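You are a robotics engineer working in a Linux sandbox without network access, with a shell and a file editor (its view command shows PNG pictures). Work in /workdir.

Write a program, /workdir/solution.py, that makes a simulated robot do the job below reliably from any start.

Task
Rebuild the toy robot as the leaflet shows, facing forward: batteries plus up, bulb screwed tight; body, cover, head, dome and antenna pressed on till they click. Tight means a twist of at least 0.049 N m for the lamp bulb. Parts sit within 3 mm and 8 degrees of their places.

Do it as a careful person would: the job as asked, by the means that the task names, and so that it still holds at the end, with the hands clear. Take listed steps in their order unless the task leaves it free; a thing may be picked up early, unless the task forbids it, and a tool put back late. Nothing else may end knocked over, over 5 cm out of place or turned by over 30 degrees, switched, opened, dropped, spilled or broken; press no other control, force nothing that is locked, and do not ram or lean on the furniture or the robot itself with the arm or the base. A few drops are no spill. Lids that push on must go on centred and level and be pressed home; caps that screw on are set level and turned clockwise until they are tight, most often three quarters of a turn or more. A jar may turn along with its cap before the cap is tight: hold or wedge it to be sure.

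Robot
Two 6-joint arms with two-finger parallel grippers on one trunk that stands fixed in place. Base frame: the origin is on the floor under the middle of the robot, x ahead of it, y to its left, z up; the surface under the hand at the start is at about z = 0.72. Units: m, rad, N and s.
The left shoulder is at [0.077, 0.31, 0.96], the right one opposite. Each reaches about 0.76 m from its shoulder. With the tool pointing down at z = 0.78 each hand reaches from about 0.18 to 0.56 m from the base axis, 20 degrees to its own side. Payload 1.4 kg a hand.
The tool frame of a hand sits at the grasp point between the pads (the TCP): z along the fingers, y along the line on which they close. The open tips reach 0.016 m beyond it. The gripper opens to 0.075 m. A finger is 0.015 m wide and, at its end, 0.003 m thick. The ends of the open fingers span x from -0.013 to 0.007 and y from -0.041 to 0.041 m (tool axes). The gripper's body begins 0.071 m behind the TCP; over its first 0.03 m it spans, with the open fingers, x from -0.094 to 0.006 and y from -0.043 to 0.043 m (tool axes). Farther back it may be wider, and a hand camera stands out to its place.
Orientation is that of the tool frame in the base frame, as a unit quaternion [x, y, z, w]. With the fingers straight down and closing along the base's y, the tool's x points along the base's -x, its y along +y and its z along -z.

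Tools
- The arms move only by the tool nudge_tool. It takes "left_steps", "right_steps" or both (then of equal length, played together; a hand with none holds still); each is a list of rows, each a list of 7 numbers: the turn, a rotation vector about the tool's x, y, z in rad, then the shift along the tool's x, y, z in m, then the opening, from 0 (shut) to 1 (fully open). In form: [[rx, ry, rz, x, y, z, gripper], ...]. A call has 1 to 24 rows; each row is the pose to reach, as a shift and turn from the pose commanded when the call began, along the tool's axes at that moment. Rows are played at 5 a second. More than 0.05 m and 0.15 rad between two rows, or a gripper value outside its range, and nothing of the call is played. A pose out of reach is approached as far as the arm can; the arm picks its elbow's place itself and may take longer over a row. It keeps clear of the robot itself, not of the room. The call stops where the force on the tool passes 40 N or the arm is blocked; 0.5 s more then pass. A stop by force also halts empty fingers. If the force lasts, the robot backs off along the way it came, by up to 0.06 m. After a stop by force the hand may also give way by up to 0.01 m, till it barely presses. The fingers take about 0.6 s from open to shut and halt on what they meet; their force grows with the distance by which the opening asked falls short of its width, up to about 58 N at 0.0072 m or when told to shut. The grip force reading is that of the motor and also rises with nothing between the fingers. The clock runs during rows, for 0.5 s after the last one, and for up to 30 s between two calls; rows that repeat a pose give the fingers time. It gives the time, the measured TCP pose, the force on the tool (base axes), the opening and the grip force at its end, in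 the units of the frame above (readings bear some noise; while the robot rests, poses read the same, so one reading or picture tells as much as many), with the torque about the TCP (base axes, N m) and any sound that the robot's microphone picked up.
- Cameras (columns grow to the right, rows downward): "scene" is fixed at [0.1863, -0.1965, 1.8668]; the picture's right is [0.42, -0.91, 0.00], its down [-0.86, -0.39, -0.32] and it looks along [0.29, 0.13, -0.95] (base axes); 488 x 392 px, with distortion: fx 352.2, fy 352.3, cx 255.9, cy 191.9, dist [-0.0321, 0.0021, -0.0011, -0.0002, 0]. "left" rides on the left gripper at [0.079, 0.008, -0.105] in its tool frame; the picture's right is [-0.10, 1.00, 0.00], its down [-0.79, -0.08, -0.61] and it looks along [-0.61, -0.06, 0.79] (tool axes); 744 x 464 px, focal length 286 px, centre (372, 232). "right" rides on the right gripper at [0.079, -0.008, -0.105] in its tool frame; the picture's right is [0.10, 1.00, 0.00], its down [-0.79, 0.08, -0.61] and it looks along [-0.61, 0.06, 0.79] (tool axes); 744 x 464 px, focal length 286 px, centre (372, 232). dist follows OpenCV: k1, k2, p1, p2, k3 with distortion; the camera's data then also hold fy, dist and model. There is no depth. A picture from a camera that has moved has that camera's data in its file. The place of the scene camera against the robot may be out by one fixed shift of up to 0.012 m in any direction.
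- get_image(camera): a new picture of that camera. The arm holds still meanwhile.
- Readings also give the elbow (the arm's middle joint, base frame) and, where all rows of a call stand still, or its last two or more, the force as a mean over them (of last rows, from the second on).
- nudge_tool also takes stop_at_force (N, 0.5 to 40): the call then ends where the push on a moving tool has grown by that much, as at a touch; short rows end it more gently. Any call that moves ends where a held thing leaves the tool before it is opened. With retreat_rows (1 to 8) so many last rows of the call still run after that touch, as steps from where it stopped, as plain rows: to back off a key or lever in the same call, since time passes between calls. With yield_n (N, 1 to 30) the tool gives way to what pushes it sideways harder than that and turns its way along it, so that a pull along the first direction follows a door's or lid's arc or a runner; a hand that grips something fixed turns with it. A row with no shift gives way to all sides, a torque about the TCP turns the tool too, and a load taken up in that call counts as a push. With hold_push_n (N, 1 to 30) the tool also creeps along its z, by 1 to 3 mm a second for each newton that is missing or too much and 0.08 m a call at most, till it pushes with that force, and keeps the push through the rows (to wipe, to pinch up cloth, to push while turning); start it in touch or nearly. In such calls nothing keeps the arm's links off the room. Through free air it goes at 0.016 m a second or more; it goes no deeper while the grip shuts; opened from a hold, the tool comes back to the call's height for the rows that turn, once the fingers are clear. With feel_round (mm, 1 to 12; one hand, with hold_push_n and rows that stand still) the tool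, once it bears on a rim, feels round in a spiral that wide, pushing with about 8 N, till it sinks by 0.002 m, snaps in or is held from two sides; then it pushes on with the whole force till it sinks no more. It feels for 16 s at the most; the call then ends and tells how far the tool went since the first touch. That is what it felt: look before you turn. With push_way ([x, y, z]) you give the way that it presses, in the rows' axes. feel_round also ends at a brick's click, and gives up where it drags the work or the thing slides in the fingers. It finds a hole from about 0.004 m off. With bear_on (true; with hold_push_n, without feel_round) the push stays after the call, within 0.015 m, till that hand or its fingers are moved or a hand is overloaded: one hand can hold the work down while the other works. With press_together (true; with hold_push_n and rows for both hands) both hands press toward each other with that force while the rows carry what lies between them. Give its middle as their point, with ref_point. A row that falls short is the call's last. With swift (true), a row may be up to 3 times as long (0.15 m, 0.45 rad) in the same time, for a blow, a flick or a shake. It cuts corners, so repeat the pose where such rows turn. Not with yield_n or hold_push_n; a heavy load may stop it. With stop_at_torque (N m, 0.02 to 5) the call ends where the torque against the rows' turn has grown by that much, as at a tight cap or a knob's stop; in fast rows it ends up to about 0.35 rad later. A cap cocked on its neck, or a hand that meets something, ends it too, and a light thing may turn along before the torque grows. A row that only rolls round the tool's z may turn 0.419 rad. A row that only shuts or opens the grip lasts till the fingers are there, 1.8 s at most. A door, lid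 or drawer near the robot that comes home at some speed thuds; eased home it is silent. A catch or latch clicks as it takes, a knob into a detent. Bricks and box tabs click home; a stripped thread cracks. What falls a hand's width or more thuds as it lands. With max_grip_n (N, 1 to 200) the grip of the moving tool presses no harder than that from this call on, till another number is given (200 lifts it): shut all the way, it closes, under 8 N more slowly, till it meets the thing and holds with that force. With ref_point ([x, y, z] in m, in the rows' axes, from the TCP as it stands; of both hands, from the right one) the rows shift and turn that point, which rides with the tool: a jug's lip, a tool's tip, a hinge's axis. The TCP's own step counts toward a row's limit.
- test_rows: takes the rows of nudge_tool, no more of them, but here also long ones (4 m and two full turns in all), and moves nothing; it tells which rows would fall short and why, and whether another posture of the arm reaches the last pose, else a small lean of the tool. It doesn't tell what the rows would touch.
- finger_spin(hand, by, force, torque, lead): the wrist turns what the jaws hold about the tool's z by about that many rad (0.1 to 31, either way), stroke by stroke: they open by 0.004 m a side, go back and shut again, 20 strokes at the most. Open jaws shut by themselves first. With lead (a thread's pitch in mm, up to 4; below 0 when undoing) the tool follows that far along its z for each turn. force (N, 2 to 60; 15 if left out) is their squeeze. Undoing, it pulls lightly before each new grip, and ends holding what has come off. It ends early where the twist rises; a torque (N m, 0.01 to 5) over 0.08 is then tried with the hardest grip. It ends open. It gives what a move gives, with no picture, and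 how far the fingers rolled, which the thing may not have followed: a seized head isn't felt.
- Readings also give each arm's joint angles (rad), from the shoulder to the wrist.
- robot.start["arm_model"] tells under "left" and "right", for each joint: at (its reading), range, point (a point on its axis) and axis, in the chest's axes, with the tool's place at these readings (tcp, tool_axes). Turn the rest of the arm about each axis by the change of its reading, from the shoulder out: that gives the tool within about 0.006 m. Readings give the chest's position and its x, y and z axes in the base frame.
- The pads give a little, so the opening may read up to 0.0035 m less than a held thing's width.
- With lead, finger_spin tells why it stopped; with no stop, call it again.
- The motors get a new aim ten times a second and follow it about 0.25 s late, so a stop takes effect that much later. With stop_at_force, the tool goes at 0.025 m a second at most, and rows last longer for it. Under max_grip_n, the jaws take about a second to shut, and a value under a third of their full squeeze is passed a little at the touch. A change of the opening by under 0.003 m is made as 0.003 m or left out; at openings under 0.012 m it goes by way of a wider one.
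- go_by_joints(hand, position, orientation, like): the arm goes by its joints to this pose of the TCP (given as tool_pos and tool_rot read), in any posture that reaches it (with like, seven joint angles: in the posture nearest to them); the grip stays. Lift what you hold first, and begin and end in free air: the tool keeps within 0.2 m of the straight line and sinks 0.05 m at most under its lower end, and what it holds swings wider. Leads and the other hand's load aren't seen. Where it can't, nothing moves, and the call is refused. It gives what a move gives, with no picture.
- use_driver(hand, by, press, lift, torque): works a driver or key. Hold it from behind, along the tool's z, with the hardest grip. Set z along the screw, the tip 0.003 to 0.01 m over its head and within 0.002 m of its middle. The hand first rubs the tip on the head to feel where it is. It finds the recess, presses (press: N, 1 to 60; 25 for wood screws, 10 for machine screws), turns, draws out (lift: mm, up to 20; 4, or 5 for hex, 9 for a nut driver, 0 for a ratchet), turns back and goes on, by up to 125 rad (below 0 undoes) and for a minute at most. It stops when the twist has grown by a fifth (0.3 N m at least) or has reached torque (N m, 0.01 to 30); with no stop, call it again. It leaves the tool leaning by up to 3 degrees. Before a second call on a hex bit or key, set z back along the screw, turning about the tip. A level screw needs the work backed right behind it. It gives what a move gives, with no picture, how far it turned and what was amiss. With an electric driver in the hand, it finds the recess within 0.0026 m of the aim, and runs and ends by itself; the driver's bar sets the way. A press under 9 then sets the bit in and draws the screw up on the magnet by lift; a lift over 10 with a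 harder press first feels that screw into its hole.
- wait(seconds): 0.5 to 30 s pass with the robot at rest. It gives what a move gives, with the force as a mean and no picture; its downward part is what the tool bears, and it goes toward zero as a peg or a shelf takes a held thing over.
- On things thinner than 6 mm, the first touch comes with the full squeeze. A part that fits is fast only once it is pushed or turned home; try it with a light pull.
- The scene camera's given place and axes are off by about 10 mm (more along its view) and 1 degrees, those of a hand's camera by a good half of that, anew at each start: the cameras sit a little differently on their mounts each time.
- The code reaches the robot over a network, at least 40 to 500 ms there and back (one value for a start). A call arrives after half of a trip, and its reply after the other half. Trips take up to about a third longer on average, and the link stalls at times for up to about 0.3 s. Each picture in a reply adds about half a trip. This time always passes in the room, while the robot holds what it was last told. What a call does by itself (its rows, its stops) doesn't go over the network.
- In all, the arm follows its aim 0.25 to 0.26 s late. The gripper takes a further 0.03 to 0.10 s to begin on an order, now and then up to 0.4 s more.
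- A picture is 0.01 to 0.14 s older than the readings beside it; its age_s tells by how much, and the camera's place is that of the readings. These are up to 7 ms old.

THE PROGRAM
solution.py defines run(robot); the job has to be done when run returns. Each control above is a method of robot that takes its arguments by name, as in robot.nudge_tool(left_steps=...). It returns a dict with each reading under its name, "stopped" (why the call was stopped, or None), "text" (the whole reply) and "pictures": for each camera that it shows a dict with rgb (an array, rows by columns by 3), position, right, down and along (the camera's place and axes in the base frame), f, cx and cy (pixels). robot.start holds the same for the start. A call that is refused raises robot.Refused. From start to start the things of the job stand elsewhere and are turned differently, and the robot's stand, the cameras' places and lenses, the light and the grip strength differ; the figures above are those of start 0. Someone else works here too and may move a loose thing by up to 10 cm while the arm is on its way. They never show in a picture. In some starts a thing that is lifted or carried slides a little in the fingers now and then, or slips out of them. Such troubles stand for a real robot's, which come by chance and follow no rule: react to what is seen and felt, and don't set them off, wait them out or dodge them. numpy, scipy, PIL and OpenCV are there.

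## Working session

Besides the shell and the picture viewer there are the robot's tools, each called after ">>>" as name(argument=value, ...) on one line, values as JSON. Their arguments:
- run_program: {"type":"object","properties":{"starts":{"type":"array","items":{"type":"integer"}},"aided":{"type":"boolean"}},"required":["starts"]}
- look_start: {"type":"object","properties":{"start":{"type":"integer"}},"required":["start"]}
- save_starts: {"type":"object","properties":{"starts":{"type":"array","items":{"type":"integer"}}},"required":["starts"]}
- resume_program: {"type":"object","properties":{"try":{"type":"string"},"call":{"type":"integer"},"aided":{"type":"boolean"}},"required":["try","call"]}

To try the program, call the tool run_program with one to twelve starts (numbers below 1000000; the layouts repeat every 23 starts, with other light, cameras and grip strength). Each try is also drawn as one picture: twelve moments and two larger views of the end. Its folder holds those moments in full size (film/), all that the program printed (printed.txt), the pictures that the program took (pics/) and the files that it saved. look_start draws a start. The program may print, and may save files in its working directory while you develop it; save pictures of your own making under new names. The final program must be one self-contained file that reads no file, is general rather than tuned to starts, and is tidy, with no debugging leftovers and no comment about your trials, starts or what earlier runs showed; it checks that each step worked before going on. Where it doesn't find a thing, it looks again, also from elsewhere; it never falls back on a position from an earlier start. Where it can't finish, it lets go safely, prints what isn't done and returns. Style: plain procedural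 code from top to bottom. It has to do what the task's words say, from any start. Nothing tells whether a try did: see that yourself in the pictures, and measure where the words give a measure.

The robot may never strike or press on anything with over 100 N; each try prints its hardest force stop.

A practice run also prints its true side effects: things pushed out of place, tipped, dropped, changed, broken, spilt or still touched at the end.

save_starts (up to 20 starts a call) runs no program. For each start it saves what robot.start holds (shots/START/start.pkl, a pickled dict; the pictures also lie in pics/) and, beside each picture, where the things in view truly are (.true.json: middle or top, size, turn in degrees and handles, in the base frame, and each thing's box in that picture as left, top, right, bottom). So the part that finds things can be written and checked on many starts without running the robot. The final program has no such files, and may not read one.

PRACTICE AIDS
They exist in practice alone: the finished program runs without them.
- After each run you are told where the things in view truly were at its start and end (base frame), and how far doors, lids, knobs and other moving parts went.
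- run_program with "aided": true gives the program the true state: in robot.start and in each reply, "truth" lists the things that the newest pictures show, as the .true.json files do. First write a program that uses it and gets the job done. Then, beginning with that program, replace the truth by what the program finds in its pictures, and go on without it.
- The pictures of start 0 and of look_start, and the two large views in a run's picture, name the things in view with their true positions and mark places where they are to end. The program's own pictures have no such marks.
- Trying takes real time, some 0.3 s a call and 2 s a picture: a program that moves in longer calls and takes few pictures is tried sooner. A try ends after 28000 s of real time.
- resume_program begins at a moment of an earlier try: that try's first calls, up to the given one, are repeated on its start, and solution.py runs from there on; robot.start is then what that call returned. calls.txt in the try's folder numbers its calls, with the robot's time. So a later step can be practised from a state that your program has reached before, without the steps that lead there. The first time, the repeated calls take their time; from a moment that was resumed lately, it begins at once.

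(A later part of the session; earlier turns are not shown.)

View /workdir/tmp/m.png

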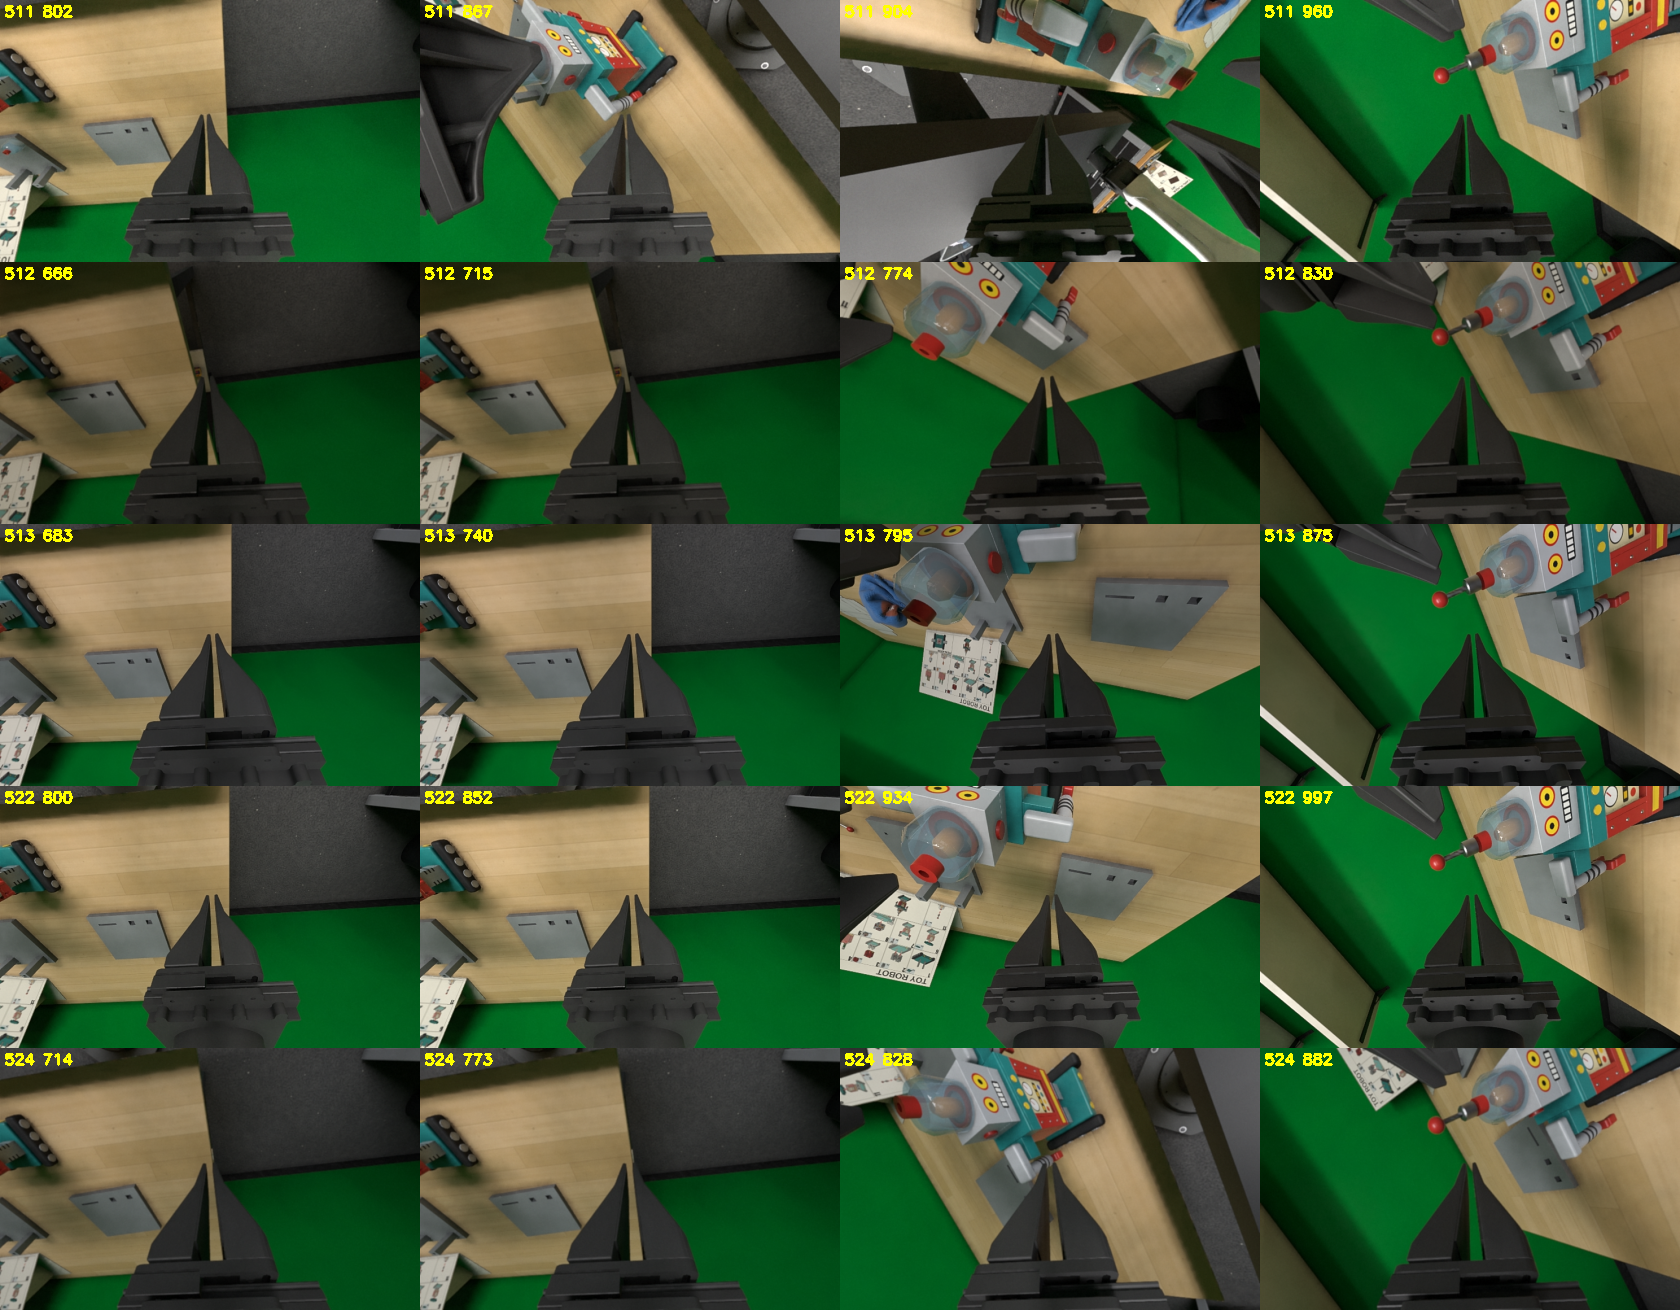

